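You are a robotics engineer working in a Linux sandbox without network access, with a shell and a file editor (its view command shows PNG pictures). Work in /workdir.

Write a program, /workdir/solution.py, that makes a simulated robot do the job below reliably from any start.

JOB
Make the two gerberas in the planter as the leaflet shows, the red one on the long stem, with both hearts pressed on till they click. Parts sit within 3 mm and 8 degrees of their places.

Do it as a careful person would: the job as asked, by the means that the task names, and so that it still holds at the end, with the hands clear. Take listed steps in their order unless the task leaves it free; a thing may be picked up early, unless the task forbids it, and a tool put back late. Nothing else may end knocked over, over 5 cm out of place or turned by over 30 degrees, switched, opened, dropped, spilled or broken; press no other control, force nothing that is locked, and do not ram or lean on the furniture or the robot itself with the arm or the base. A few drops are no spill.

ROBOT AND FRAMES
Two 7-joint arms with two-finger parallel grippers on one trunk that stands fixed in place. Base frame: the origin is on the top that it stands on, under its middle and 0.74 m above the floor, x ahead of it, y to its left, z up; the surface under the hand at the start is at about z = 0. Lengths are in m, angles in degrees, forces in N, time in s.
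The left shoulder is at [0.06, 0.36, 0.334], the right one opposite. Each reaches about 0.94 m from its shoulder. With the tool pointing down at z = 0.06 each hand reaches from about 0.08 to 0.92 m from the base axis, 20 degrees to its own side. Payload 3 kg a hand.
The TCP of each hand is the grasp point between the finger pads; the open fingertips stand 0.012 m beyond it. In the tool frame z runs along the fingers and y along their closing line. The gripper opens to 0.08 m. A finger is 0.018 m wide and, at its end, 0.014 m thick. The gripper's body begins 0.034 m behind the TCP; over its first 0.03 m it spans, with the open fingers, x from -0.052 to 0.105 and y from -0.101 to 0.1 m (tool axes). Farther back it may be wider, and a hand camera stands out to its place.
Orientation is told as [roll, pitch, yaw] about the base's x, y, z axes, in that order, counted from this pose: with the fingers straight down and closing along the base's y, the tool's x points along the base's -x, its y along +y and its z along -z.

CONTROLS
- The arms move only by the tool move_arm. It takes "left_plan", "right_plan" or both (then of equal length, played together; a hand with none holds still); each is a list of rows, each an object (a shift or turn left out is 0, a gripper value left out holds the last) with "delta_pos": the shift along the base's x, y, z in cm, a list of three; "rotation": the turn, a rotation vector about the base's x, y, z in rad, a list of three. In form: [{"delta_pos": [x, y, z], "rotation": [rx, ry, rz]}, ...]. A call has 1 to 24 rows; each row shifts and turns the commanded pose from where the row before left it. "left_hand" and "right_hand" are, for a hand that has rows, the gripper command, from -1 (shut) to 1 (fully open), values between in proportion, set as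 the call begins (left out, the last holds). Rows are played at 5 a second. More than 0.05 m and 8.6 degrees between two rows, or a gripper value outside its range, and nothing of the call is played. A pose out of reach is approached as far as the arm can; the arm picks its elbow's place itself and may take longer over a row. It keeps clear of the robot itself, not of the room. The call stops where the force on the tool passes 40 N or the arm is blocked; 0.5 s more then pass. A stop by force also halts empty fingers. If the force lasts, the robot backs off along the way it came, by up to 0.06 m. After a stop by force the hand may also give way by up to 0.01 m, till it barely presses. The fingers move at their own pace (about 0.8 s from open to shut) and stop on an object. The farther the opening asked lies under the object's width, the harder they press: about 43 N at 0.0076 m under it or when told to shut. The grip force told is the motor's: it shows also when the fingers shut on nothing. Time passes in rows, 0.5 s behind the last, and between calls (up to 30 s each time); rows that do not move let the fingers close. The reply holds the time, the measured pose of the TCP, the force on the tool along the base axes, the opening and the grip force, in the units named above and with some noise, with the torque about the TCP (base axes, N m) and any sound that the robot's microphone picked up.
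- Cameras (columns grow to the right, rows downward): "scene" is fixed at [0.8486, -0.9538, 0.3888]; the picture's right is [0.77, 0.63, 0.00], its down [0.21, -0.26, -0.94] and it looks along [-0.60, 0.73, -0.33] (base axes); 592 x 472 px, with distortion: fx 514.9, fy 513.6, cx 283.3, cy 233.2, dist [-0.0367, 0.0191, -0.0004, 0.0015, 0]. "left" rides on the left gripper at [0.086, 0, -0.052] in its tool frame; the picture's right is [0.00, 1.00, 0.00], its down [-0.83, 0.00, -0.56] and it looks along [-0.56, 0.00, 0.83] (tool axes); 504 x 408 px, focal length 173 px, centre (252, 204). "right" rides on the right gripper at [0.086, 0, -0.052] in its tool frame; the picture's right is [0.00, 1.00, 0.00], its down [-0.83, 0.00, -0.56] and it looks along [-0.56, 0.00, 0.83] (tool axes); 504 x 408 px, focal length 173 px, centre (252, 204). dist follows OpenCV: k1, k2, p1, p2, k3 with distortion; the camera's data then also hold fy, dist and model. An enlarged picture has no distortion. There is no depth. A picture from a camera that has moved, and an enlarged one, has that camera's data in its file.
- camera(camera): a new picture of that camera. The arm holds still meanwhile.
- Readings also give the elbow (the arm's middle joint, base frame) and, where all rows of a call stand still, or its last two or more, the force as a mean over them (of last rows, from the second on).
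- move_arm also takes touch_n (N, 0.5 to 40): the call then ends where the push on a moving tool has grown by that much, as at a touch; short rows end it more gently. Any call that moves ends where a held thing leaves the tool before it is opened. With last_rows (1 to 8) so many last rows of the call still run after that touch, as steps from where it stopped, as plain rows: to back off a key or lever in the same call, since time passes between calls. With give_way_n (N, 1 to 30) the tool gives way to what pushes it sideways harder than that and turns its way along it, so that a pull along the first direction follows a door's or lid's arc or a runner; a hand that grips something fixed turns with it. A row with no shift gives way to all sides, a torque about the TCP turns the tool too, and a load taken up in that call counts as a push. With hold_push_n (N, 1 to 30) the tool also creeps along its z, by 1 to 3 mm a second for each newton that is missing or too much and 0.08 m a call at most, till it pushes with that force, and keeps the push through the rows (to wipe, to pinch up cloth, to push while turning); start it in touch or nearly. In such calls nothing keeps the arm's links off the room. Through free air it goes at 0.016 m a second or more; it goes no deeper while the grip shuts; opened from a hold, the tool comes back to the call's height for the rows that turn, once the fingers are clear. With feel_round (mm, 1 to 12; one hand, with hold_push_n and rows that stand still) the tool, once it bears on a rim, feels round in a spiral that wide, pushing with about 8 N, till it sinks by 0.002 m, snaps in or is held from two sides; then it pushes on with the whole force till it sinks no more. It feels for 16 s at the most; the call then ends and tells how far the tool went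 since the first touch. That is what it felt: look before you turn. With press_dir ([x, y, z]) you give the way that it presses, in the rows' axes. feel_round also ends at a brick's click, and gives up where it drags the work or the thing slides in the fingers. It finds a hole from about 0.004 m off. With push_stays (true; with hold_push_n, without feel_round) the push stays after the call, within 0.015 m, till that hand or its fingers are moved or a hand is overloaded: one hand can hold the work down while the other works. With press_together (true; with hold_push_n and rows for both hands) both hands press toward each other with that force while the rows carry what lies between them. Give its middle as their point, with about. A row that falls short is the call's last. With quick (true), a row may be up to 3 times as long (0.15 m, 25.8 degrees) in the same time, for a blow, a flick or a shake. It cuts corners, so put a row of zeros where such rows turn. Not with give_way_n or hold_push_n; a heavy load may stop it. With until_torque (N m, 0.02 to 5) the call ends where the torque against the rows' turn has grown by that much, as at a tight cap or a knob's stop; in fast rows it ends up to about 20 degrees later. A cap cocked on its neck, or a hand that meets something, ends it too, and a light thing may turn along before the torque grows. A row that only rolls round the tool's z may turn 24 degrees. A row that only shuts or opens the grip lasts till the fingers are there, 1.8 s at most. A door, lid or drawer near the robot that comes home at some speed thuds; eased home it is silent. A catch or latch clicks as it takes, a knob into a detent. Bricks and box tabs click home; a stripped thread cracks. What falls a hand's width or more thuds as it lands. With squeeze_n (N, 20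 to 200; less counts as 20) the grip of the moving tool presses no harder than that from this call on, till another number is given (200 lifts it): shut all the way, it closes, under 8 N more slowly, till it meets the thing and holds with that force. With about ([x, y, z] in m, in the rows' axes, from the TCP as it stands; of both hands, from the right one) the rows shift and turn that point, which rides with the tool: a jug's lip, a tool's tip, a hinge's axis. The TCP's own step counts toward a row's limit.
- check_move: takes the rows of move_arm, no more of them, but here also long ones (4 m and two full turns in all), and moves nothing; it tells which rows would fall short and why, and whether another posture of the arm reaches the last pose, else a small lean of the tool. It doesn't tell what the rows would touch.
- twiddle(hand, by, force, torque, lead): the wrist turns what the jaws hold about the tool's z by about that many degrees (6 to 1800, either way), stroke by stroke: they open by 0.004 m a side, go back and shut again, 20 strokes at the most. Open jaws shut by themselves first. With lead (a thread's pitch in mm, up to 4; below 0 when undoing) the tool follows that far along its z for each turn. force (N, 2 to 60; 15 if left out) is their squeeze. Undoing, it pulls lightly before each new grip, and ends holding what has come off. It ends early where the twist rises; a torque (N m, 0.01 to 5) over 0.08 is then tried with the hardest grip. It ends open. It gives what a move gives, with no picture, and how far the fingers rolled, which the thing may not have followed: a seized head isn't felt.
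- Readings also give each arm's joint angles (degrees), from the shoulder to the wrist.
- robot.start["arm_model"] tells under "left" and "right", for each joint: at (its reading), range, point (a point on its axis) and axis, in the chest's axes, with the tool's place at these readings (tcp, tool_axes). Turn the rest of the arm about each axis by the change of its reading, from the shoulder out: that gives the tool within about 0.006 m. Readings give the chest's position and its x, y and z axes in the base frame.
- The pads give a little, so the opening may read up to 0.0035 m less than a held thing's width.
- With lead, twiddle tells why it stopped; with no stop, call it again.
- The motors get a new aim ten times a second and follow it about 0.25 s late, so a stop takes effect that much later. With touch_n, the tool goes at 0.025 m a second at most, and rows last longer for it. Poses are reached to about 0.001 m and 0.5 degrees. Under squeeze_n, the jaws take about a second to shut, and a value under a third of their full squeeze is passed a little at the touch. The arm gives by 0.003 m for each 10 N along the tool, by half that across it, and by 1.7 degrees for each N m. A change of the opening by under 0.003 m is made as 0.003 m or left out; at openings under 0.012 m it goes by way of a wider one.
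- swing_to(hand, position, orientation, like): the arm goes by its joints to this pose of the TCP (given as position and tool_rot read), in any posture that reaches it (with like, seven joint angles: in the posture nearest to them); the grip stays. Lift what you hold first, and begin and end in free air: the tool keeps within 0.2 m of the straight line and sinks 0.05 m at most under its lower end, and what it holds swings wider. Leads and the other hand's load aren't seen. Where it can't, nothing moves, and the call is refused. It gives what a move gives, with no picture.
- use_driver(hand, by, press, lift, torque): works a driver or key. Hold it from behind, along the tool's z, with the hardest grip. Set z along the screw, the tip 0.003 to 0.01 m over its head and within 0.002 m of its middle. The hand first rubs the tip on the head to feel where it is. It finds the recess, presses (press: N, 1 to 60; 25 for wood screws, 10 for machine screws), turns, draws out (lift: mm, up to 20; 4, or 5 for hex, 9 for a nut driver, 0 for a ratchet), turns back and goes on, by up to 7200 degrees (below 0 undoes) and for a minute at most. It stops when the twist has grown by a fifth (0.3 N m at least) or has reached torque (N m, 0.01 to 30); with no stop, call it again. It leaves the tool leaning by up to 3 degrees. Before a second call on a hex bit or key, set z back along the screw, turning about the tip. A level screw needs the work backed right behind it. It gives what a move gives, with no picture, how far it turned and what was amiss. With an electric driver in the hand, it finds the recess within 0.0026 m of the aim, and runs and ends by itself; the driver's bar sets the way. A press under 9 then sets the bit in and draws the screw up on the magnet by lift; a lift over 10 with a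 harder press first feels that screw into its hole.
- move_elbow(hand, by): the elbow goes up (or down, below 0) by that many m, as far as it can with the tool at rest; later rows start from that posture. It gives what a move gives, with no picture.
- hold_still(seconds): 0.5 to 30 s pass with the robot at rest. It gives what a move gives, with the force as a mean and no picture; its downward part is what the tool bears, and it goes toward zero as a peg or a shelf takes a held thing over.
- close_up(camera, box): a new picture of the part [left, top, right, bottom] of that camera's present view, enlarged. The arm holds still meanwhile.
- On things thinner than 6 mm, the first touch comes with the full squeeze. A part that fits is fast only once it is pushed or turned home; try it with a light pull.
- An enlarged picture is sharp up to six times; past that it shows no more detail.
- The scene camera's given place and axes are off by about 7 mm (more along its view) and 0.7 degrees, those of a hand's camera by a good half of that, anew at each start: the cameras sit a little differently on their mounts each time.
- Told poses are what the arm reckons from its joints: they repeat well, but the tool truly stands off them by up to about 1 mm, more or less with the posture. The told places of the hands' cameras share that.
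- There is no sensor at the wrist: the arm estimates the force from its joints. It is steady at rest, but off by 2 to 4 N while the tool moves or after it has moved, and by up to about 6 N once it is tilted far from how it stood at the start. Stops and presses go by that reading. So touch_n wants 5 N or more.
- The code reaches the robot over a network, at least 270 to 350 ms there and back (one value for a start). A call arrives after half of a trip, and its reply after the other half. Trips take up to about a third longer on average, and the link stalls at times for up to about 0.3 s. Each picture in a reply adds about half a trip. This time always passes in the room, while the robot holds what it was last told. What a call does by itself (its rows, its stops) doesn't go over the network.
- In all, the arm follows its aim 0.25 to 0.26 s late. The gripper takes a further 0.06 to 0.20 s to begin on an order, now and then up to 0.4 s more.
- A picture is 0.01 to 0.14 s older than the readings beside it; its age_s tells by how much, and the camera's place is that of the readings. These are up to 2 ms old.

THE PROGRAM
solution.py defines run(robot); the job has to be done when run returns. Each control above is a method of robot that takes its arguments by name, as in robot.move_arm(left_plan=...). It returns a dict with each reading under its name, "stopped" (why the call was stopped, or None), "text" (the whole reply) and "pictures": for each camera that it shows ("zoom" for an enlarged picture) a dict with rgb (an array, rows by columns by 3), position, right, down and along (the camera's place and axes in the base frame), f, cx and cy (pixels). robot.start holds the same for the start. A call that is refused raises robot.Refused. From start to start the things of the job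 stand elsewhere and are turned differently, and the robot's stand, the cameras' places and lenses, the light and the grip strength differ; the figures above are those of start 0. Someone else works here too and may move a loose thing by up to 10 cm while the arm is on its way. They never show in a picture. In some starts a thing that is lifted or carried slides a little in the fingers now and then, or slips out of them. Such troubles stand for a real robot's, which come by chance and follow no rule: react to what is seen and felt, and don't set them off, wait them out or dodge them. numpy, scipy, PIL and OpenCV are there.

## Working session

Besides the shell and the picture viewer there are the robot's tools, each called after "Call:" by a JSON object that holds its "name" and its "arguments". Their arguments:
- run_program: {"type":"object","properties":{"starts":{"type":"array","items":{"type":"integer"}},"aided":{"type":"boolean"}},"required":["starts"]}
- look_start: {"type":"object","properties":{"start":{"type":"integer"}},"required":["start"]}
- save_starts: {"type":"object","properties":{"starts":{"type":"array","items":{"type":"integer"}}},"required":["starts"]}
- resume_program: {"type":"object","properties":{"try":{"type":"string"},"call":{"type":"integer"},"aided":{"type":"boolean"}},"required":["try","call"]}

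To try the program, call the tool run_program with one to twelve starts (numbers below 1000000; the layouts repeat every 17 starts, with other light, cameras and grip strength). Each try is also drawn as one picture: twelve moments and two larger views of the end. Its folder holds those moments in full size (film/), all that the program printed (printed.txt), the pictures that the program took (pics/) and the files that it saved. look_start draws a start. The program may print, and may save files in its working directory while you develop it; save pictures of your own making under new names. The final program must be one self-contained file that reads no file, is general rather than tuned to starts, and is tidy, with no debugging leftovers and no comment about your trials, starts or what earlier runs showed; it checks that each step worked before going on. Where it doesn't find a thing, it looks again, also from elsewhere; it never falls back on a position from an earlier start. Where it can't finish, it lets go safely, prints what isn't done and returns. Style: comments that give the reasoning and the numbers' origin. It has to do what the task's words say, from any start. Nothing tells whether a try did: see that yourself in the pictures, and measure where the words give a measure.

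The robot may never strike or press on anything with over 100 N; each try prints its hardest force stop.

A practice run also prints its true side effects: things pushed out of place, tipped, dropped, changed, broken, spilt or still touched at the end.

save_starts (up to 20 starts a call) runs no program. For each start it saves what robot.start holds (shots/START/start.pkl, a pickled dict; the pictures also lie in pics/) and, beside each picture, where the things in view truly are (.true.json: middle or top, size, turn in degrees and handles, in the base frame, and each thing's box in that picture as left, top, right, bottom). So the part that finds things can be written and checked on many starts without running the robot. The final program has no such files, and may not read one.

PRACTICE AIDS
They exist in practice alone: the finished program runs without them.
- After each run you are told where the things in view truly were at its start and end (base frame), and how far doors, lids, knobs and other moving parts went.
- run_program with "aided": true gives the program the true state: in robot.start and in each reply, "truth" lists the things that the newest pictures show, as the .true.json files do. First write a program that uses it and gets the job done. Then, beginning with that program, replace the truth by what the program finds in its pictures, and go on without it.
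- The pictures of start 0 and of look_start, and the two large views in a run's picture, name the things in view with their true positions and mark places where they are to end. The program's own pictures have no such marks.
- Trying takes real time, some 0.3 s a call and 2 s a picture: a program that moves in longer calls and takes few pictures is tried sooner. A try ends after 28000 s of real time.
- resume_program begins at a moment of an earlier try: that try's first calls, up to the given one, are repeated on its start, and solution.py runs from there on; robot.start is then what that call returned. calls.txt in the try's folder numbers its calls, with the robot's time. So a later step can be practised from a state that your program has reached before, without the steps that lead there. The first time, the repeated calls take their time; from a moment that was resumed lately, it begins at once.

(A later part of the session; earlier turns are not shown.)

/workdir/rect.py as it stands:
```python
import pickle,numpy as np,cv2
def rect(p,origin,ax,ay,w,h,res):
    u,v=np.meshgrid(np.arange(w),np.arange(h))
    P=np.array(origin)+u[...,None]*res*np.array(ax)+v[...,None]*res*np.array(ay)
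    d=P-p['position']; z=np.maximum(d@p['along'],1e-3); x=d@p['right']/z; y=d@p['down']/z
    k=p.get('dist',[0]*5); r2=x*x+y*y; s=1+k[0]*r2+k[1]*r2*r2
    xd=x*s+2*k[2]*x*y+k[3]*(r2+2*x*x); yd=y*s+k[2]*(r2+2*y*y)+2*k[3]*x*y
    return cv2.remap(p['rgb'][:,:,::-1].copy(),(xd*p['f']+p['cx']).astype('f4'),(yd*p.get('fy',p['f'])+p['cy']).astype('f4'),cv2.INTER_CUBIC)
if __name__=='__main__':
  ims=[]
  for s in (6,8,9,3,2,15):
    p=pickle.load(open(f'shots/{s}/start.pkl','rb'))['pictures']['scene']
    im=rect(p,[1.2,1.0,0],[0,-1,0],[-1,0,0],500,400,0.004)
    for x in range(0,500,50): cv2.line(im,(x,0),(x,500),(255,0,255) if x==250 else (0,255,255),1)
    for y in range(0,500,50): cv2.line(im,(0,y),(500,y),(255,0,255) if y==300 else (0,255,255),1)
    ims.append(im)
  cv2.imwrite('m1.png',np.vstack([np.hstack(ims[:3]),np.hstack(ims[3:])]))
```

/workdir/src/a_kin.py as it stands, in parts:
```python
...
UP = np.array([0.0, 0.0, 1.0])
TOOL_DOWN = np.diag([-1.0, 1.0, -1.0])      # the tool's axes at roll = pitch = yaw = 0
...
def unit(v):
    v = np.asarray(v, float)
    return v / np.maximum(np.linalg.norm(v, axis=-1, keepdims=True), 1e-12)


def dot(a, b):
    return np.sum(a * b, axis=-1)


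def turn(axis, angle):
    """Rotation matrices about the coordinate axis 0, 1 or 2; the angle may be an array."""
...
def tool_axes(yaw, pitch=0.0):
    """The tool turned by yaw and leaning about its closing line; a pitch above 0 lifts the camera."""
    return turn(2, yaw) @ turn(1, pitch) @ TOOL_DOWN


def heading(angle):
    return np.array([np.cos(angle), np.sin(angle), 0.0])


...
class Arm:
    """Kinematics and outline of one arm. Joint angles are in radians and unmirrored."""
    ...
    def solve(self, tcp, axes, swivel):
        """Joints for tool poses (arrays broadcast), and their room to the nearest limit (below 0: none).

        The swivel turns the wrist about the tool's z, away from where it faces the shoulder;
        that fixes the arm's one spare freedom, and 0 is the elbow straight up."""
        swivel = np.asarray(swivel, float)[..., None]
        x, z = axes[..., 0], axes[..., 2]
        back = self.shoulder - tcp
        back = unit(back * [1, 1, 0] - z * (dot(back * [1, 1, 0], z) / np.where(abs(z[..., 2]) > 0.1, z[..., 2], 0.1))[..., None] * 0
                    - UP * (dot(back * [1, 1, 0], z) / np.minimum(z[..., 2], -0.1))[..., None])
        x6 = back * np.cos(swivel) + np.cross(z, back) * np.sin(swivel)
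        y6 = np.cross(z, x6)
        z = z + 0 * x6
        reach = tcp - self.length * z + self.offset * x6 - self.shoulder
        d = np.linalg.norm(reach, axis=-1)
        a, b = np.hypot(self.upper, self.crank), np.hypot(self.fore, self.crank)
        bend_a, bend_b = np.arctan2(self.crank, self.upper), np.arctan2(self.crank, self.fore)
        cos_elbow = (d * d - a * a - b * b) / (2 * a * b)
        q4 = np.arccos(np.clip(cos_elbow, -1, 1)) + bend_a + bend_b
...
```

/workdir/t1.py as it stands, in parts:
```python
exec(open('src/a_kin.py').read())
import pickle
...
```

```bash
cd /workdir; python3 - <<'E'
s=open('src/a_kin.py').read()
old=s[s.index("        back = self.shoulder - tcp\n"):s.index("        x6 = back * np.cos")]
new='''        back = (self.shoulder - tcp) * [1, 1, 0]
        back = unit(back - UP * (dot(back, z) / np.minimum(z[..., 2], -0.1))[..., None])
'''
s=s.replace(old,new)
s+='''
    def balls(self, q, opening=0.05):
        """Middles and radii of balls that cover the arm, and the link that each belongs to."""
        finger = [(6, x, side * (opening / 2 + out), z, radius) for side in (-1, 1)
                  for x, out, z, radius in FINGER_BALLS]
        table = np.array(ARM_BALLS + finger)
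        frames = self.frames(q)
        middles = [frames[k][0][..., None, :] + table[table[:, 0] == k, 1:4] @ np.swapaxes(frames[k][1], -1, -2)
                   for k in range(7)]
        return np.concatenate(middles, -2), table[:, 4], table[:, 0]


# (link, x, y, z, radius) in the links' axes: the castings as they show in the pictures,
# the hand as its data give it.
ARM_BALLS = (
    [(0, 0, y, z, 0.062) for y, z in ((0, -0.16), (-0.01, -0.1), (-0.04, -0.04), (-0.07, 0))]
    + [(1, 0, y, z, 0.06) for y, z in ((0.07, 0), (0.04, 0.05), (0, 0.11), (0, 0.17))]
    + [(2, x, y, z, 0.058) for x, y, z in ((0, 0, -0.09), (0.035, 0.03, -0.04), (0.082, 0.055, 0))]
    + [(3, x, y, z, 0.058) for x, y, z in ((0, -0.055, 0), (-0.04, -0.03, 0.04), (-0.082, 0, 0.09))]
    + [(4, 0, y, z, r) for y, z, r in ((0, -0.23, 0.058), (0.035, -0.18, 0.05), (0.065, -0.13, 0.04),
                                       (0.08, -0.07, 0.042), (0.08, 0, 0.05), (0.035, 0, 0.05))]
    + [(5, x, 0, z, r) for x, z, r in ((0, 0, 0.055), (-0.088, -0.03, 0.052), (-0.088, 0.02, 0.052),
                                       (-0.088, 0.07, 0.05))]
    + [(6, 0, y, z, 0.028) for y in (-0.075, -0.04, 0, 0.04, 0.075) for z in (-0.06, -0.08)]
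    + [(6, x, y, -0.044, 0.01) for x in (-0.012, 0.012) for y in (-0.091, -0.06, 0.06, 0.091)]
    + [(6, -0.032, y, z, 0.021) for y in (-0.03, 0, 0.03) for z in (-0.055, -0.08)]
    + [(6, 0.085, 0, -0.056, 0.024), (6, 0.06, 0, -0.085, 0.015), (6, 0, 0, -0.115, 0.05)])
# (x, distance outward from the pad, z, radius): a finger is 18 mm wide and thickens towards its root.
FINGER_BALLS = ((0, 0.007, 0.003, 0.009), (0, 0.009, -0.01, 0.011), (0, 0.014, -0.025, 0.015))


def to_box(points, middle, axes, half):
    """Distance from points to a box (below 0 inside)."""
    over = abs((points - middle) @ axes) - half
    return np.linalg.norm(np.maximum(over, 0), axis=-1) + np.minimum(over.max(-1), 0)


def to_rod(points, a, b, radius):
    """Distance from points to a rod with round ends."""
    a, b = np.asarray(a, float), np.asarray(b, float)
    t = np.clip((points - a) @ (b - a) / max((b - a) @ (b - a), 1e-12), 0, 1)
    return np.linalg.norm(points - a - t[..., None] * (b - a), axis=-1) - radius


def to_drum(points, foot, radius, height):
    """Distance from points to an upright cylinder."""
    side = np.linalg.norm(points[..., :2] - foot[:2], axis=-1) - radius
    end = abs(points[..., 2] - foot[2] - height / 2) - height / 2
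    return np.hypot(np.maximum(side, 0), np.maximum(end, 0)) + np.minimum(np.maximum(side, end), 0)


def to_mast(points):
    """Distance to the robot's camera mast on the base axis: foot, plate and leaning pole (measured in pictures)."""
    return np.minimum.reduce([
        to_drum(points, np.zeros(3), 0.052, 0.09),
        to_box(points, np.array([-0.018, 0, 0.1]), np.eye(3), np.array([0.098, 0.034, 0.014])),
        to_rod(points, (0, 0, 0.11), (-0.19, 0, 0.95), 0.021)])


def to_plinth(points, shoulder):
    """Distance to the fixed casting under a shoulder, which reaches 0.155 m back."""
    foot = shoulder * [1, 1, 0]
    return np.minimum.reduce([
        to_drum(points, foot, 0.062, 0.15), to_drum(points, foot, 0.078, 0.06),
        to_box(points, foot + [-0.085, 0, 0.045], np.eye(3), np.array([0.07, 0.075, 0.045])),
        to_box(points, foot + [-0.085, 0, 0.008], np.eye(3), np.array([0.07, 0.097, 0.008]))])
'''
open('src/a_kin.py','w').write(s)
E
cat > truth.py <<'E'
import json
def truth(s):
    T={}
    for c in ['scene','left','right']:
        for t in json.load(open(f'shots/{s%17}/pics/000_{c}.true.json'))['things']:
            T[(t['name'],tuple(t['centre']))]=t
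    return list(T.values())
E
cat > t2.py <<'E'
exec(open('src/a_kin.py').read())
import pickle
from truth import truth
for s in range(17):
  st=pickle.load(open(f'shots/{s}/start.pkl','rb')); T=truth(s); N={t['name']:t for t in T}
  arms={n:Arm(n,st) for n in('left','right')}
  L=N['leaflet']; ly=np.radians(L['yaw']); LR=turn(2,ly); lc=np.array(L['centre'])*[1,1,0]
  P=N['stick planter']; pc=np.array(P['centre']); py=np.radians(P['yaw']); B=N['stem block']
  tilt=np.radians(25); BR=LR@turn(0,-tilt); front=lc-LR[:,1]*0.0965
  socks=[pc*[1,1,0]+k*0.055*heading(py) for k in(-1,1)]
  def room(p,flowers):
      d=[to_box(p,front+BR[:,2]*0.146,BR,np.array([.21,.002,.146])),0.19-(p-front)@LR[:,1],to_box(p,pc,turn(2,py),np.array(P['size'])/2),to_box(p,np.array(B['centre']),turn(2,np.radians(B['yaw'])),np.array(B['size'])/2)]
      if flowers: d+=[to_rod(p,k,k+UP*.17,.01) for k in socks]+[to_drum(p,k+UP*.1,.045,.08) for k in socks]
      return np.minimum.reduce(d)
  def best(A,tcp,flowers,pitches,lifts,opening):
      O=[a for a in arms.values() if a is not A][0]
      out=[]
      for pitch in pitches:
        yaw,sw=np.meshgrid(np.radians(np.arange(0,360,15)),np.radians(np.arange(-45,46,15)))
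        R=tool_axes(yaw.ravel(),np.radians(pitch)); c=np.full(yaw.size,1.0)
        for h in lifts:
          q,rm=A.solve(tcp-R[:,:,2]*h,R,sw.ravel()); b,r,l=A.balls(q,opening)
          d=np.minimum.reduce([room(b,flowers),to_mast(b),to_plinth(b,O.shoulder),to_rod(b,O.shoulder-UP*.2,O.shoulder,.07),to_rod(b,O.shoulder,O.shoulder,.115)])-r
          own=np.minimum(to_plinth(b,A.shoulder)-r,(np.linalg.norm(b[:,:,None]-b[:,None,l<=1],axis=-1)-r[l<=1]).min(-1)-r)
          c=np.minimum(c,np.minimum(d[:,l>=2].min(1),own[:,l>=5].min(1))); c[rm<np.radians(4)]=-1
        out.append(c.max())
      return max(out)
  print('---',s)
  for k in socks:
      print('  socket',k.round(2),[ (n,round(1000*best(A,k+UP*.12,False,[0],[0,.13],.03))) for n,A in arms.items()])
  for t in T:
      if 'ring' in t['name'] or 'heart' in t['name'] or 'green stem' in t['name']:
        stem='stem' in t['name']
        p=np.array(t['centre'])*[1,1,0]+UP*(0.13 if stem else .016)
        res=[(n,[round(1000*best(A,p,not stem,ps,[0,.06],.04)) for ps in([0],[-15,15],[-30,30])]) for n,A in arms.items()]
        if max(r[1][0] for r in res)<25 or stem and min(r[1][0] for r in res)<15 or min(r[1][0] for r in res)<10: print('  ',t['name'],t['centre'][:2],res, '***' if max(r[1][0] for r in res)<20 else '')
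E
time python3 t2.py
```

```text
--- 0
  socket [ 0.22 -0.31  0.  ] [('left', 3), ('right', -1000)]
  socket [ 0.27 -0.21  0.  ] [('left', 56), ('right', -1000)]
   green sepal ring [0.082, -0.2] [('left', [-4, 33, 25]), ('right', [-1000, -1000, 26])] ***
   small red petal ring [0.345, -0.389] [('left', [-1000, 23, 29]), ('right', [-1, 41, 78])] ***
   green sepal ring [0.535, -0.541] [('left', [-1000, -1000, -1000]), ('right', [213, 257, 281])] 
   small yellow petal ring [0.098, 0.068] [('left', [-8, -1, 10]), ('right', [-8, 4, 18])] ***
   brown flower heart [0.577, -0.195] [('left', [24, 34, 33]), ('right', [24, 34, 33])] 
--- 1
  socket [ 0.23 -0.22  0.  ] [('left', 53), ('right', -1000)]
  socket [ 0.31 -0.15  0.  ] [('left', 56), ('right', 56)]
   green sepal ring [0.059, -0.176] [('left', [18, 37, 17]), ('right', [-1000, -1000, 23])] ***
   small red petal ring [0.525, -0.165] [('left', [20, 19, 11]), ('right', [20, 19, 20])] 
   green sepal ring [0.316, -0.346] [('left', [3, 34, 17]), ('right', [-1000, 67, 86])] ***
   small yellow petal ring [0.199, 0.157] [('left', [-1000, 71, 87]), ('right', [80, 94, 88])] 
   brown flower heart [0.09, -0.057] [('left', [-20, -7, 5]), ('right', [-20, -11, -1])] ***
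   brown flower heart [0.411, -0.374] [('left', [-1000, 36, 43]), ('right', [77, 130, 162])] 
--- 2
  socket [0.38 0.24 0.  ] [('left', 56), ('right', 56)]
  socket [0.29 0.17 0.  ] [('left', 56), ('right', 56)]
   green sepal ring [0.48, 0.381] [('left', [62, 79, 95]), ('right', [-1000, -1000, -45])] 
   large red petal ring [0.185, 0.287] [('left', [-1000, -1000, -10]), ('right', [-20, 2, 1])] ***
   green sepal ring [0.175, 0.116] [('left', [-1000, 15, 13]), ('right', [23, 29, 14])] 
   small yellow petal ring [0.589, 0.248] [('left', [63, 59, 52]), ('right', [-1000, 42, 23])] 
   brown flower heart [0.443, 0.073] [('left', [8, 28, 4]), ('right', [18, 28, 4])] ***
   brown flower heart [0.105, 0.062] [('left', [-9, -3, 12]), ('right', [-9, 3, 17])] ***
--- 3
  socket [ 0.2  -0.22  0.  ] [('left', 34), ('right', -1000)]
  socket [ 0.24 -0.11  0.  ] [('left', 56), ('right', 56)]
   green sepal ring [0.011, -0.188] [('left', [13, 28, 10]), ('right', [-1000, -1000, 24])] ***
   green sepal ring [0.456, -0.504] [('left', [-1000, -1000, -1000]), ('right', [193, 253, 292])] 
   small yellow petal ring [0.077, 0.116] [('left', [-1000, 1, -12]), ('right', [26, 29, 37])] 
   brown flower heart [0.449, -0.012] [('left', [12, -3, 6]), ('right', [12, -3, 1])] ***
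--- 4
  socket [0.31 0.22 0.  ] [('left', -1000), ('right', 56)]
  socket [0.24 0.13 0.  ] [('left', -1000), ('right', 56)]
   green sepal ring [0.343, 0.392] [('left', [52, 77, 94]), ('right', [-1000, -4, -7])] 
   large red petal ring [0.532, 0.303] [('left', [75, 82, 92]), ('right', [-1000, 52, 58])] 
   small red petal ring [0.202, -0.219] [('left', [34, 86, 78]), ('right', [-1000, -1000, 81])] 
   green sepal ring [0.127, 0.067] [('left', [-7, -7, -17]), ('right', [5, -6, -9])] ***
   small yellow petal ring [0.652, 0.422] [('left', [150, 166, 181]), ('right', [-1000, -1000, -1000])] 
   brown flower heart [0.404, 0.257] [('left', [1, 14, 27]), ('right', [-5, 14, 13])] ***
   brown flower heart [0.152, 0.208] [('left', [-1000, -1000, -48]), ('right', [11, -4, -4])] ***
--- 5
  socket [ 0.24 -0.33  0.  ] [('left', 14), ('right', -1000)]
  socket [ 0.24 -0.22  0.  ] [('left', 56), ('right', -1000)]
   green sepal ring [0.063, -0.226] [('left', [-31, 21, 17]), ('right', [-1000, -1000, -1000])] ***
   small red petal ring [0.489, -0.402] [('left', [-1000, -1000, 50]), ('right', [100, 153, 174])] 
   green sepal ring [0.344, -0.386] [('left', [-1, 14, 24]), ('right', [-6, 27, 52])] ***
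   large yellow petal ring [0.61, -0.256] [('left', [-1000, 28, 54]), ('right', [51, 67, 69])] 
   small yellow petal ring [0.29, 0.22] [('left', [-1000, 62, 49]), ('right', [77, 62, 49])] 
   brown flower heart [0.085, 0.016] [('left', [-32, -25, -13]), ('right', [-32, -25, -13])] ***
--- 6
  socket [0.12 0.11 0.  ] [('left', -1000), ('right', 56)]
  socket [0.23 0.09 0.  ] [('left', 56), ('right', 56)]
   large red petal ring [0.344, 0.482] [('left', [77, 103, 126]), ('right', [-1000, -1000, -1000])] 
   green sepal ring [0.245, -0.044] [('left', [-6, 39, 71]), ('right', [37, 56, 65])] 
   small yellow petal ring [0.272, 0.214] [('left', [-1000, 23, 22]), ('right', [-4, 18, 22])] ***
   brown flower heart [0.119, 0.228] [('left', [-1000, -1000, -1000]), ('right', [-21, -16, -14])] ***
   brown flower heart [0.199, -0.25] [('left', [12, 63, 79]), ('right', [-1000, -1000, 79])] ***
--- 7
  socket [ 0.28 -0.24  0.  ] [('left', 56), ('right', -1000)]
  socket [ 0.24 -0.34  0.  ] [('left', 16), ('right', -1000)]
   small red petal ring [0.397, -0.421] [('left', [-1000, -1000, -12]), ('right', [18, 66, 107])] ***
   green sepal ring [0.442, -0.045] [('left', [18, 25, 8]), ('right', [18, 25, 8])] ***
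   large yellow petal ring [0.537, -0.53] [('left', [-1000, -1000, -1000]), ('right', [181, 227, 272])] 
   small yellow petal ring [0.136, -0.108] [('left', [40, 45, 28]), ('right', [-1000, 25, 28])] 
   brown flower heart [0.116, 0.115] [('left', [-1000, 12, 41]), ('right', [36, 46, 54])] 
--- 8
  socket [ 0.28 -0.26  0.  ] [('left', 56), ('right', -1000)]
  socket [ 0.36 -0.19  0.  ] [('left', 56), ('right', 56)]
   green sepal ring [0.139, -0.195] [('left', [17, 45, 46]), ('right', [-1000, -1000, 46])] ***
   small red petal ring [0.458, -0.387] [('left', [-1000, -1000, -19]), ('right', [49, 103, 148])] 
   green sepal ring [0.601, -0.374] [('left', [-1000, -1000, -1000]), ('right', [137, 179, 206])] 
   brown flower heart [0.095, 0.067] [('left', [-10, -4, 9]), ('right', [-10, 2, 16])] ***
   brown flower heart [0.411, -0.557] [('left', [-1000, -1000, -1000]), ('right', [150, 206, 250])] 
--- 9
  socket [ 0.3 -0.2  0. ] [('left', 56), ('right', -1000)]
  socket [ 0.2  -0.26  0.  ] [('left', 10), ('right', -1000)]
   green sepal ring [0.1, -0.148] [('left', [33, 33, 15]), ('right', [-1000, 18, 8])] 
   small red petal ring [0.557, -0.326] [('left', [-1000, -1000, 56]), ('right', [113, 148, 163])] 
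   large yellow petal ring [0.338, -0.453] [('left', [-1000, -1000, -12]), ('right', [62, 127, 169])] 
   small yellow petal ring [0.166, 0.197] [('left', [-1000, -1000, 40]), ('right', [29, 57, 40])] 
   brown flower heart [0.258, 0.054] [('left', [23, 30, 32]), ('right', [23, 30, 24])] 
   brown flower heart [0.325, -0.293] [('left', [-12, 13, 1]), ('right', [-1000, 20, 36])] ***
--- 10
  socket [ 0.29 -0.16  0.  ] [('left', 56), ('right', 56)]
  socket [ 0.36 -0.24  0.  ] [('left', 56), ('right', 56)]
   green sepal ring [0.131, 0.061] [('left', [8, 21, 37]), ('right', [8, 21, 37])] ***
   small red petal ring [0.255, -0.277] [('left', [-7, 9, 0]), ('right', [-1000, -1000, -43])] ***
   green sepal ring [0.495, -0.502] [('left', [-1000, -1000, -1000]), ('right', [137, 185, 211])] 
   small yellow petal ring [0.187, 0.168] [('left', [-1000, 62, 97]), ('right', [64, 88, 97])] 
   brown flower heart [0.646, -0.406] [('left', [-1000, -1000, -1000]), ('right', [143, 185, 199])] 
--- 11
  socket [ 0.28 -0.31  0.  ] [('left', 55), ('right', -1000)]
  socket [ 0.22 -0.21  0.  ] [('left', 49), ('right', -1000)]
   green sepal ring [0.13, -0.074] [('left', [12, 21, 12]), ('right', [-1, 20, 12])] ***
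   green sepal ring [0.564, -0.347] [('left', [-1000, -1000, 76]), ('right', [127, 129, 133])] 
   large yellow petal ring [0.589, -0.496] [('left', [-1000, -1000, -1000]), ('right', [184, 235, 253])] 
   small yellow petal ring [0.056, 0.12] [('left', [-1000, 0, -21]), ('right', [15, 28, 28])] ***
   brown flower heart [0.5, -0.42] [('left', [-1000, -1000, -1000]), ('right', [83, 140, 168])] 
--- 12
  socket [0.2  0.24 0.  ] [('left', -1000), ('right', 19)]
  socket [0.31 0.23 0.  ] [('left', -1000), ('right', 56)]
   green sepal ring [0.66, 0.385] [('left', [166, 182, 196]), ('right', [-1000, -1000, -1000])] 
   large red petal ring [0.432, 0.302] [('left', [31, 47, 63]), ('right', [-7, 29, 24])] 
   small red petal ring [0.068, -0.095] [('left', [3, 19, 20]), ('right', [-1000, -16, -21])] ***
   green sepal ring [0.084, 0.144] [('left', [-1000, 24, 3]), ('right', [31, 23, 12])] 
   small yellow petal ring [0.571, 0.267] [('left', [88, 100, 103]), ('right', [-1000, 76, 59])] 
   brown flower heart [0.139, 0.083] [('left', [1, 12, 23]), ('right', [24, 29, 23])] 
--- 13
  socket [ 0.32 -0.29  0.  ] [('left', 56), ('right', -1000)]
  socket [ 0.31 -0.18  0.  ] [('left', 56), ('right', 56)]
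   green sepal ring [0.154, 0.183] [('left', [-1000, -1000, 70]), ('right', [35, 64, 70])] 
   small red petal ring [0.659, -0.292] [('left', [-1000, -1000, -1000]), ('right', [85, 102, 111])] 
   green sepal ring [0.556, -0.428] [('left', [-1000, -1000, -1000]), ('right', [101, 156, 192])] 
   small yellow petal ring [0.106, -0.188] [('left', [12, 52, 43]), ('right', [-1000, -1000, 43])] ***
   brown flower heart [0.074, -0.073] [('left', [-13, 3, 11]), ('right', [-13, -13, 2])] ***
   brown flower heart [0.423, -0.416] [('left', [-1000, -1000, -12]), ('right', [28, 63, 79])] 
--- 14
  socket [ 0.2  -0.24  0.  ] [('left', 20), ('right', -1000)]
  socket [ 0.29 -0.17  0.  ] [('left', 56), ('right', 56)]
   small red petal ring [0.706, -0.363] [('left', [-1000, -1000, -1000]), ('right', [174, 191, 206])] 
   green sepal ring [0.386, -0.402] [('left', [-1000, 29, 22]), ('right', [82, 137, 177])] 
   large yellow petal ring [0.541, -0.319] [('left', [-1000, 88, 70]), ('right', [123, 149, 170])] 
   small yellow petal ring [0.297, 0.208] [('left', [-1000, 11, 2]), ('right', [38, 46, 29])] 
   brown flower heart [0.169, 0.103] [('left', [-1000, 62, 69]), ('right', [60, 75, 89])] 
   brown flower heart [0.552, -0.443] [('left', [-1000, -1000, -1000]), ('right', [205, 248, 280])] 
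--- 15
  socket [ 0.21 -0.27  0.  ] [('left', 1), ('right', -1000)]
  socket [ 0.27 -0.18  0.  ] [('left', 56), ('right', -1000)]
   green sepal ring [0.104, -0.133] [('left', [31, 29, 12]), ('right', [-1000, 21, 4])] 
   green sepal ring [0.408, -0.481] [('left', [-1000, -1000, -1000]), ('right', [113, 171, 223])] 
   small yellow petal ring [0.093, 0.103] [('left', [-1000, -10, 19]), ('right', [17, 30, 38])] ***
   brown flower heart [0.156, -0.009] [('left', [23, 39, 47]), ('right', [23, 39, 47])] 
   brown flower heart [0.536, -0.528] [('left', [-1000, -1000, -1000]), ('right', [233, 285, 314])] 
--- 16
  socket [0.32 0.25 0.  ] [('left', -1000), ('right', 56)]
  socket [0.24 0.32 0.  ] [('left', -1000), ('right', 15)]
   green sepal ring [0.166, 0.209] [('left', [-1000, -1000, 26]), ('right', [19, 41, 26])] ***
   large red petal ring [0.38, 0.356] [('left', [24, 44, 59]), ('right', [-12, -7, -12])] 
   small red petal ring [0.201, -0.199] [('left', [48, 89, 77]), ('right', [-1000, 49, 87])] 
   green sepal ring [0.06, 0.149] [('left', [-1000, -1000, -2]), ('right', [23, 22, 26])] 
   small yellow petal ring [0.54, 0.311] [('left', [101, 103, 112]), ('right', [-1000, 31, 71])] 
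   brown flower heart [0.447, 0.251] [('left', [14, 29, 45]), ('right', [-4, 27, 26])] ***
   brown flower heart [0.09, -0.064] [('left', [-14, -1, 11]), ('right', [-14, -8, 6])] ***
real	0m47.469s
user	0m44.470s
sys	0m3.150s
```

```bash
cd /workdir; cat > dev_probe.py <<'E'
import pickle
def project(p,P):
    d=np.asarray(P)-p['position']; z=d@p['along']
    return np.stack([d@p['right']/z*p['f']+p['cx'],d@p['down']/z*p['f']+p['cy']],-1)
def rpy(R): return np.degrees(Rotation.from_matrix(R@TOOL_DOWN).as_euler('xyz')).tolist()
def run(robot):
    st=robot.start; A={n:Arm(n,st) for n in('left','right')}; sc=st['pictures']['scene']
    out=[]
    def swing(n,p,R,sw=0):
        q,rm=A[n].solve(np.array(p),R,sw)
        r=robot.swing_to(hand=n,position=list(map(float,p)),orientation=rpy(R),like=np.degrees(q*A[n].sign).tolist())
        print(n,p,'want',np.degrees(q*A[n].sign).round(1),'got',r[n+'_joint angles'],r[n+'_position'],r[n+'_tool_rot'],r['clock'],r['stopped'])
        return r
    p=np.array([0.45,-0.55,0.28]); v=p-sc['position']; az=np.arctan2(v[1],v[0])
    for k,dy in enumerate((-90,-180,0)):
        R=tool_axes(az+np.radians(dy)); r=swing('right',p,R)
        c=project(sc,p+UP*0.06)
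        z=robot.close_up(camera='scene',box=[max(c[0]-135,0),max(c[1]-110,0),min(c[0]+135,591),c[1]+110])
        out.append((r['right_position'],r['right_tool_rot'],z['pictures']['zoom']))
    swing('right',[0.3,-0.65,0.4],tool_axes(-0.8))
    for p,yaw,pitch in (([0.2,0.0,0.3],0,45),([0.2,0.05,0.15],0,50)):
        r=swing('left',p,tool_axes(np.radians(yaw),np.radians(pitch)))
        out.append((r['left_position'],r['left_tool_rot'],robot.camera(camera='left')['pictures']['left']))
    pickle.dump(out,open('out.pkl','wb'))
E
cat src/a_kin.py dev_probe.py > solution.py
```

```text
(no output)
```

Call:
{"name": "run_program", "arguments": {"starts": [13], "aided": true}}

```text
start 13: the program ran to its end; ended at 27 s after 11 calls; force stops 0; side effects: none; picture: runs/006_start13/film.png
truly, at the start (base frame, m): stick planter middle [0.316, -0.239, 0.026], turned 93.0 degrees; long green stem middle [0.382, -0.064, 0.083], turned 45.0 degrees; green sepal ring middle [0.154, 0.183, 0.006], turned -92.0 degrees; large red petal ring middle [0.214, 0.014, 0.006], turned -130.0 degrees; small red petal ring middle [0.659, -0.292, 0.006], turned -69.0 degrees; short green stem middle [0.454, -0.134, 0.066], turned 45.0 degrees; green sepal ring middle [0.556, -0.428, 0.006], turned 85.0 degrees; large yellow petal ring middle [0.562, -0.207, 0.006], turned 43.0 degrees; small yellow petal ring middle [0.106, -0.188, 0.006], turned 68.0 degrees; brown flower heart middle [0.074, -0.073, 0.007], turned 117.0 degrees; brown flower heart middle [0.423, -0.416, 0.007], turned 99.0 degrees; leaflet middle [0.61, 0.043, 0.133], turned -46.0 degrees; stem block middle [0.418, -0.099, 0.015], turned -45.0 degrees
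truly, at the end (base frame, m): stick planter middle [0.316, -0.239, 0.026], turned 93.0 degrees; long green stem middle [0.382, -0.064, 0.083], turned 45.0 degrees; green sepal ring middle [0.154, 0.183, 0.006], turned -92.0 degrees; large red petal ring middle [0.214, 0.014, 0.006], turned -130.0 degrees; small red petal ring middle [0.659, -0.292, 0.006], turned -69.0 degrees; short green stem middle [0.454, -0.134, 0.066], turned 45.0 degrees; green sepal ring middle [0.556, -0.428, 0.006], turned 85.0 degrees; large yellow petal ring middle [0.562, -0.207, 0.006], turned 43.0 degrees; small yellow petal ring middle [0.106, -0.188, 0.006], turned 68.0 degrees; brown flower heart middle [0.074, -0.073, 0.007], turned 117.0 degrees; brown flower heart middle [0.423, -0.416, 0.007], turned 99.0 degrees; stem block middle [0.418, -0.099, 0.015], turned -45.0 degrees; leaflet middle [0.61, 0.043, 0.133], turned -46.0 degrees
right [ 0.45 -0.55  0.28] want [-26.  -15.8   0.  144.1   0.   51.6 -39.2] got [-24.5, -15.7, -1.5, 143.9, -0.5, 52.0, -38.9] [0.4502, -0.5503, 0.2806] [0.1, 0.2, 13.3] 1.5 None
right [ 0.45 -0.55  0.28] want [-26.  -15.8   0.  144.1   0.   51.6  50.8] got [-27.3, -15.8, 1.3, 144.1, 0.3, 51.6, 50.5] [0.45, -0.5503, 0.2799] [-0.1, -0.1, -76.8] 5.2 None
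right [ 0.45 -0.55  0.28] want [ -26.   -15.8    0.   144.1    0.    51.6 -129.2] got [-25.7, -15.7, -0.2, 144.1, -0.3, 51.6, -129.0] [0.4502, -0.5501, 0.2799] [0.1, 0.1, 103.3] 10.9 None
right [0.3, -0.65, 0.4] want [-50.4 -32.9  -0.  140.5  -0.   72.4  -4.6] got [-49.3, -33.0, -0.8, 140.6, -0.8, 72.3, -4.0] [0.3001, -0.65, 0.3998] [-0.3, -0.1, -45.7] 15.4 None
left [0.2, 0.0, 0.3] want [127.2 -32.  -70.2 138.5  10.7  74.7  61.2] got [124.3, -28.2, -67.8, 138.3, 14.0, 75.3, 58.1] [0.2002, -0.0005, 0.2996] [0.0, 44.8, 0.0] 18.9 None
left [0.2, 0.05, 0.15] want [-37.4  40.3  80.5 148.1  -1.9  59.8  54.9] got [-35.9, 35.3, 80.2, 148.2, 3.5, 59.8, 50.4] [0.1982, 0.0497, 0.1501] [0.0, 49.9, -0.3] 26.0 stopped (left hand): the arm was blocked (forearm on something outside); the commanded pose is now the measured one
```

```bash
cd /workdir; cat > t3.py <<'E'
exec(open('src/a_kin.py').read())
import pickle
from rect import rect
o=pickle.load(open('runs/006_start13/out.pkl','rb'))
ims=[]
for k,(p,rot,pic) in enumerate(o[:3]):
    R=Rotation.from_euler('xyz',rot,degrees=True).as_matrix()@TOOL_DOWN
    ax=R[:,0] if k!=1 else R[:,1]
    if abs(ax@pic['along'])>0.7: ax=R[:,1] if k!=1 else R[:,0]; print(k,'swapped')
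    im=rect(pic,np.array(p)-0.15*ax+UP*0.22,ax,-UP,600,540,0.0005)
    for x in range(20,600,40): cv2.line(im,(x,0),(x,540),(255,0,255) if x==300 else (0,255,255),1)
    for y in range(0,540,40): cv2.line(im,(0,y),(600,y),(255,0,255) if y==440 else (0,255,255),1)
    ims.append(im)
b=np.zeros((540,1800,3),np.uint8)
for k,(p,rot,pic) in enumerate(o[3:]):
    im=rect(pic,[0.15,0.15,0.112],[0,-1,0],[-1,0,0],600,540,0.0005)
    for x in range(20,600,40): cv2.line(im,(x,0),(x,540),(255,0,255) if x==300 else (0,255,255),1)
    for y in range(20,540,40): cv2.line(im,(0,y),(600,y),(255,0,255) if y==300 else (0,255,255),1)
    b[:,k*600:k*600+600]=im
b[:408,1200:1704]=o[4][2]['rgb'][:,:,::-1]
cv2.imwrite('m1.png',np.vstack([np.hstack(ims),b]))
E
python3 t3.py
```

```text
2 swapped
```

View /workdir/m1.png

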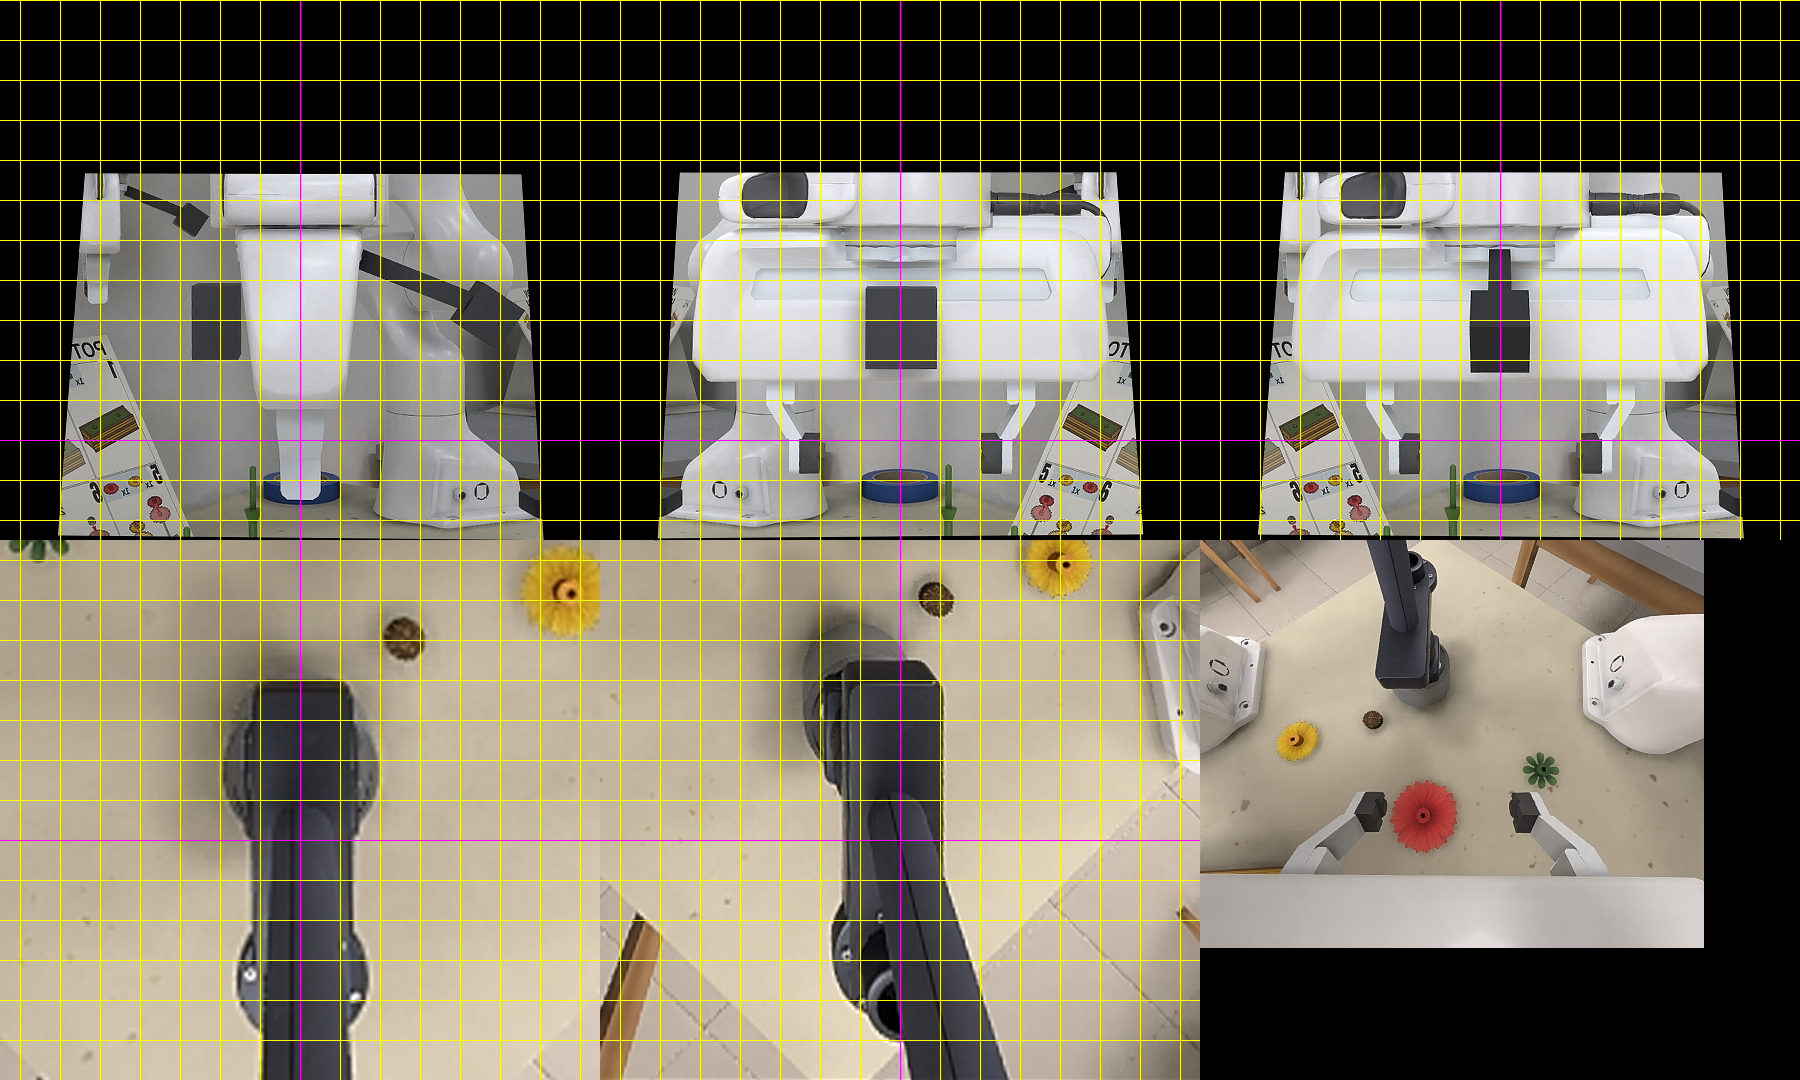

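View /workdir/runs/006_start13/film.png

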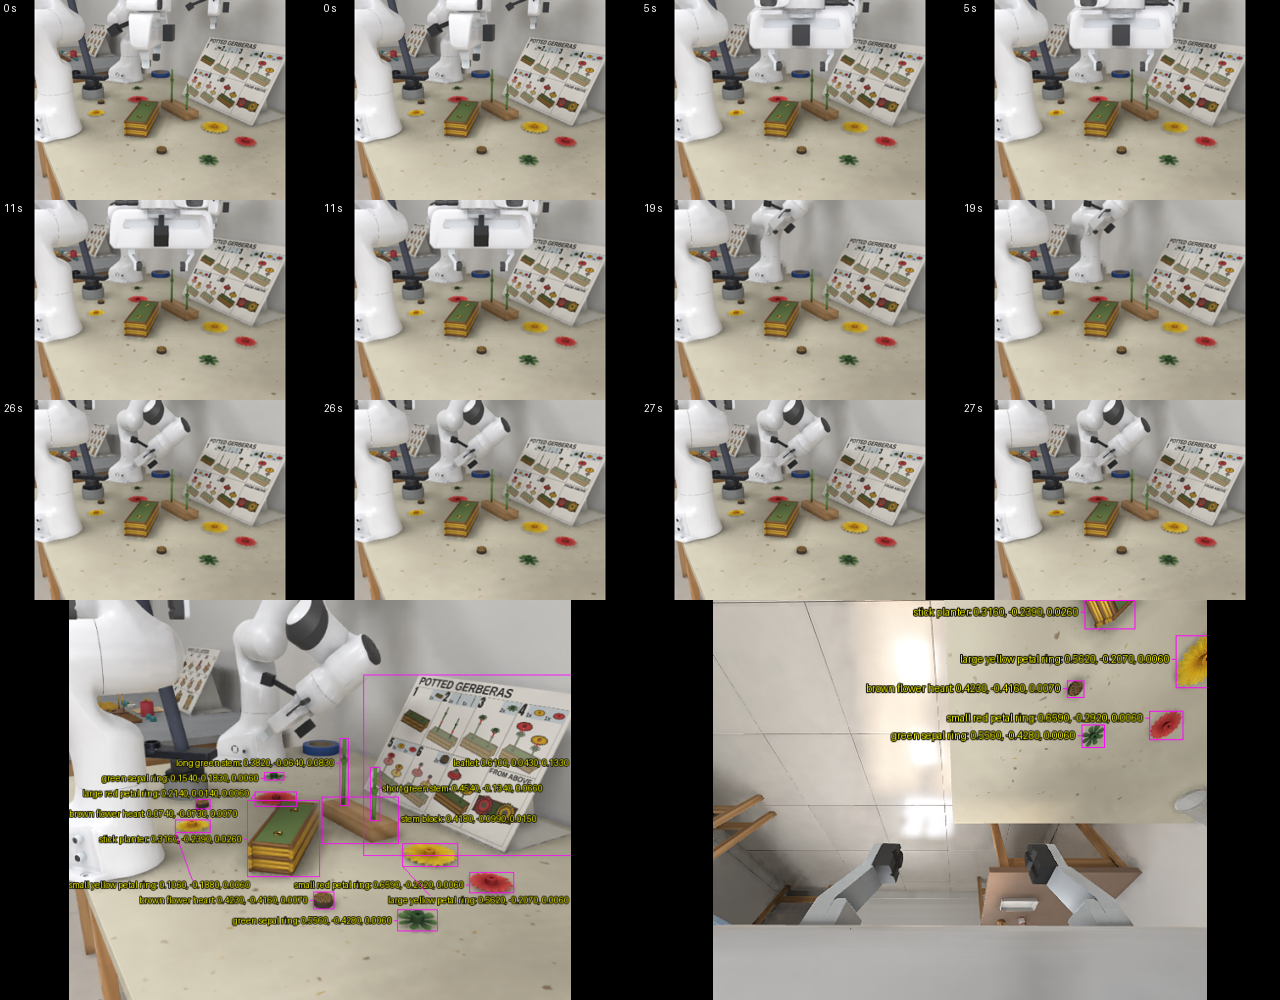

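```bash
cd /workdir; cat > t4.py <<'E'
import json,numpy as np,cv2
def load(f):
    p=json.load(open(f+'.json')); p={k:np.array(v) if isinstance(v,list) else v for k,v in p.items()}; p['rgb']=cv2.imread(f+'.png')[:,:,::-1]; return p
def ray(p,u,v): return p['along']+p['right']*(u-p['cx'])/p['f']+p['down']*(v-p['cy'])/p['f']
def onz(p,u,v,z): d=ray(p,u,v); return p['position']+d*(z-p['position'][2])/d[2]
if __name__=='__main__':
  p=load('runs/004_start11/pics/007_zoom')
  a,b=onz(p,785-592,106,.052),onz(p,953-592,219,.052); print(a,b,np.linalg.norm(a-b),(a+b)/2)
  c=[onz(p,u-592,v,.052) for u,v in((645,92),(797,41),(1113,238),(950,304))]; print(np.mean(c,0))
  for f,P,ws in (('011',[.34,-.107,.14],(123,44,26)),('010',[.564,-.347,.01],(135,47)),('008',[.589,-.496,.01],(106,38)),('009',[.5,-.42,.01],(266,)),('012',[.276,-.307,.052],(168,128,92))):
    p=load(f'runs/004_start11/pics/{f}_zoom'); z=(np.array(P)-p['position'])@p['along']; d=np.array(P)-p['position']
    print(f,[round(w*z/p['f']*1000,2) for w in ws],'mm/px',z/p['f']*1000,'elev',np.degrees(np.arcsin(-d[2]/np.linalg.norm(d))))
E
python3 t4.py
```

```text
[ 0.21951094 -0.19820373  0.052     ] [ 0.28034033 -0.29934928  0.052     ] 0.11802812069605739 [ 0.24992563 -0.24877651  0.052     ]
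[ 0.25005047 -0.24871641  0.052     ]
011 [np.float64(16.99), np.float64(6.08), np.float64(3.59)] mm/px 0.1381261193930432 elev 19.403068328701732
010 [np.float64(19.64), np.float64(6.84)] mm/px 0.1454994185110016 elev 30.800501562996182
008 [np.float64(19.89), np.float64(7.13)] mm/px 0.18768287103439893 elev 35.20679950186278
009 [np.float64(29.55)] mm/px 0.11107863271927709 elev 33.93120175518013
012 [np.float64(15.89), np.float64(12.11), np.float64(8.7)] mm/px 0.09460071045102388 elev 29.09931680021705
```

```bash
cd /workdir; cat > dev_probe.py <<'E'
import pickle
def project(p,P):
    d=np.asarray(P)-p['position']; z=d@p['along']
    return np.stack([d@p['right']/z*p['f']+p['cx'],d@p['down']/z*p['f']+p['cy']],-1)
def rpy(R): return np.degrees(Rotation.from_matrix(R@TOOL_DOWN).as_euler('xyz')).tolist()
def run(robot):
    st=robot.start; A={n:Arm(n,st) for n in('left','right')}; sc=st['pictures']['scene']
    T=st['truth']; N={t['name']:t for t in T}
    out=[]; S={'r':st}
    def show(tag,r,n='right'):
        S['r']=r
        extra={k:v for k,v in r.items() if k not in st and k not in('truth',) and 'allow' not in k}
        print(tag,r['clock'],r[n+'_position'],r[n+'_tool_rot'],'F',r[n+'_wrist_force'],'w',r[n+'_width'],r[n+'_grip_force'],r[n+'_joint angles'],r['stopped'],extra)
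        return r
    def pose(n='right'):
        r=S['r']; return np.array(r[n+'_position']),Rotation.from_euler('xyz',r[n+'_tool_rot'],degrees=True).as_matrix()@TOOL_DOWN
    def swing(n,p,R,sw=0):
        q,rm=A[n].solve(np.array(p),R,sw)
        return show('swing',robot.swing_to(hand=n,position=list(map(float,p)),orientation=rpy(R),like=np.degrees(q*A[n].sign).tolist()),n)
    def move(p,step=0.03,tag='move',**kw):
        d=np.array(p)-pose()[0]; n=int(min(24,max(1,np.ceil(np.linalg.norm(d)/step))))
        return show(tag,robot.move_arm(right_plan=[{'delta_pos':(d*100/n).tolist()}]*n,**kw))
    def grip(w,**kw): return show('grip',robot.move_arm(right_plan=[{}],right_hand=w/0.04-1,**kw))
    def zoom(tag,P,size):
        p,R=pose(); cam=dict(position=p+R@[0.086,0,-0.052],right=R@[0,1,0],down=R@[-0.8277,0,-0.5612],along=R@[-0.5612,0,0.8277],f=172.9,cx=252,cy=204)
        c=project(cam,P); h=max(34,size/2/((P-cam['position'])@cam['along'])*173); w=h*504/408
        c=np.clip(c,[w,h],[504-w,408-h])
        z=robot.close_up(camera='right',box=[c[0]-w,c[1]-h,c[0]+w,c[1]+h])
        out.append((tag,S['r']['right_position'],S['r']['right_tool_rot'],z['pictures']['zoom'],z['truth']))
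        pickle.dump(out,open('out.pkl','wb'))
    def scene(P,s=40):
        c=project(sc,P); z=robot.close_up(camera='scene',box=[c[0]-s,c[1]-s*.8,c[0]+s,c[1]+s*.8])
        print('   truth',[(t['name'],t['centre'],t['tilt'],t['foot_top_z']) for t in z['truth'] if np.linalg.norm(np.array(t['centre'][:2])-P[:2])<0.03])
    swing('left',[0.28,0.08,0.45],tool_axes(-0.8))
    P=N['stick planter']; pc=np.array(P['centre'])*[1,1,0]; py=np.radians(P['yaw'])
    socks=[pc+k*0.06*heading(py) for k in(1,-1)]
    R=tool_axes(np.radians(10)); tops=[]
    for name,sock in zip(('short green stem','long green stem'),socks):
        c=np.array(N[name]['centre'])*[1,1,0]; L=N[name]['size'][2]
        if name[0]=='s': R=tool_axes(np.radians(45))
        swing('right',c+UP*(L+0.08),R); grip(0.03); zoom('stem_far',c+UP*(L-0.02),0.08)
        move(c+UP*(L-0.018)); zoom('stem_near',c+UP*(L-0.02),0.06)
        grip(0); zoom('stem_gripped',c+UP*(L-0.02),0.06)
        move(c+UP*(L+0.01),0.01); move(c+UP*(L+0.06))
        zoom('stem_held',pose()[0]+R[:,2]*0.06,0.14); zoom('stem_foot',pose()[0]+R[:,2]*(L-0.03),0.04)
        move(sock+UP*(L-0.018+0.075)); zoom('over_socket',sock+UP*0.06,0.05)
        move(sock+UP*(L-0.018+0.057)); zoom('at_socket',sock+UP*0.055,0.03); scene(sock+UP*.06)
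        r=move(sock+UP*(L-0.018),0.004,'insert',touch_n=10); scene(sock+UP*.1,80)
        r=move(pose()[0]-UP*0.01,0.002,'push',touch_n=20); scene(sock+UP*.1,80)
        tops.append(pose()[0][2]+0.018)
        grip(0.03); zoom('planted',pose()[0],0.06); move(pose()[0]+UP*0.08); zoom('planted_far',sock+UP*(tops[-1]-0.02),0.06); scene(sock+UP*.1,80)
    sock,top=socks[0],tops[0]
    R=tool_axes(np.radians(0))
    for k,(c,h) in enumerate((([0.495,-0.502],0.011),([0.534,-0.184],0.011),([0.646,-0.406],0.014))):
        c=np.array(c+[0.]); 
        if k==1: R=tool_axes(np.radians(45))
        if k==2: R=tool_axes(np.radians(0))
        move(pose()[0]*[1,1,0]+UP*0.28)
        swing('right',c*0.7+0.3*sock+UP*0.3,R) 
        move(c+UP*0.1); grip(0.045); zoom('ring_far',c+UP*0.01,0.11); zoom('hub_far',c+UP*0.01,0.04)
        move(c+UP*0.025); move(c+UP*0.005,0.002,'touch',touch_n=6)
        move(c+UP*0.0165); zoom('hub_near',c+UP*.01,0.04); grip(0); zoom('hub_gripped',c+UP*.01,0.04)
        move(c*0.85+sock*0.15+UP*0.1); move(c*0.85+sock*0.15+UP*0.28); zoom('hub_held',pose()[0]-UP*0.006,0.04)
        R=tool_axes(np.radians(-100+180*0)); swing('right',sock+UP*(top+0.11),R); zoom('pin_far',sock+UP*(top-.01),0.04)
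        move(sock+UP*(top+0.04)-R[:,0]*0.07); zoom('pin_near',sock+UP*(top-.01),0.04)
        move(sock+UP*(top+0.022)); scene(sock+UP*top,30)
        move(sock+UP*(top-0.03),0.003,'thread',touch_n=8); scene(sock+UP*top,30)
        if k==2:
            move(pose()[0]-UP*0.015,0.001,'press',touch_n=30); scene(sock+UP*top,30)
        grip(0.04); move(pose()[0]+UP*0.06); zoom('after',sock+UP*(top-0.02),0.06); scene(sock+UP*top,30)
E
cat src/a_kin.py dev_probe.py > solution.py
```

```text
(no output)
```

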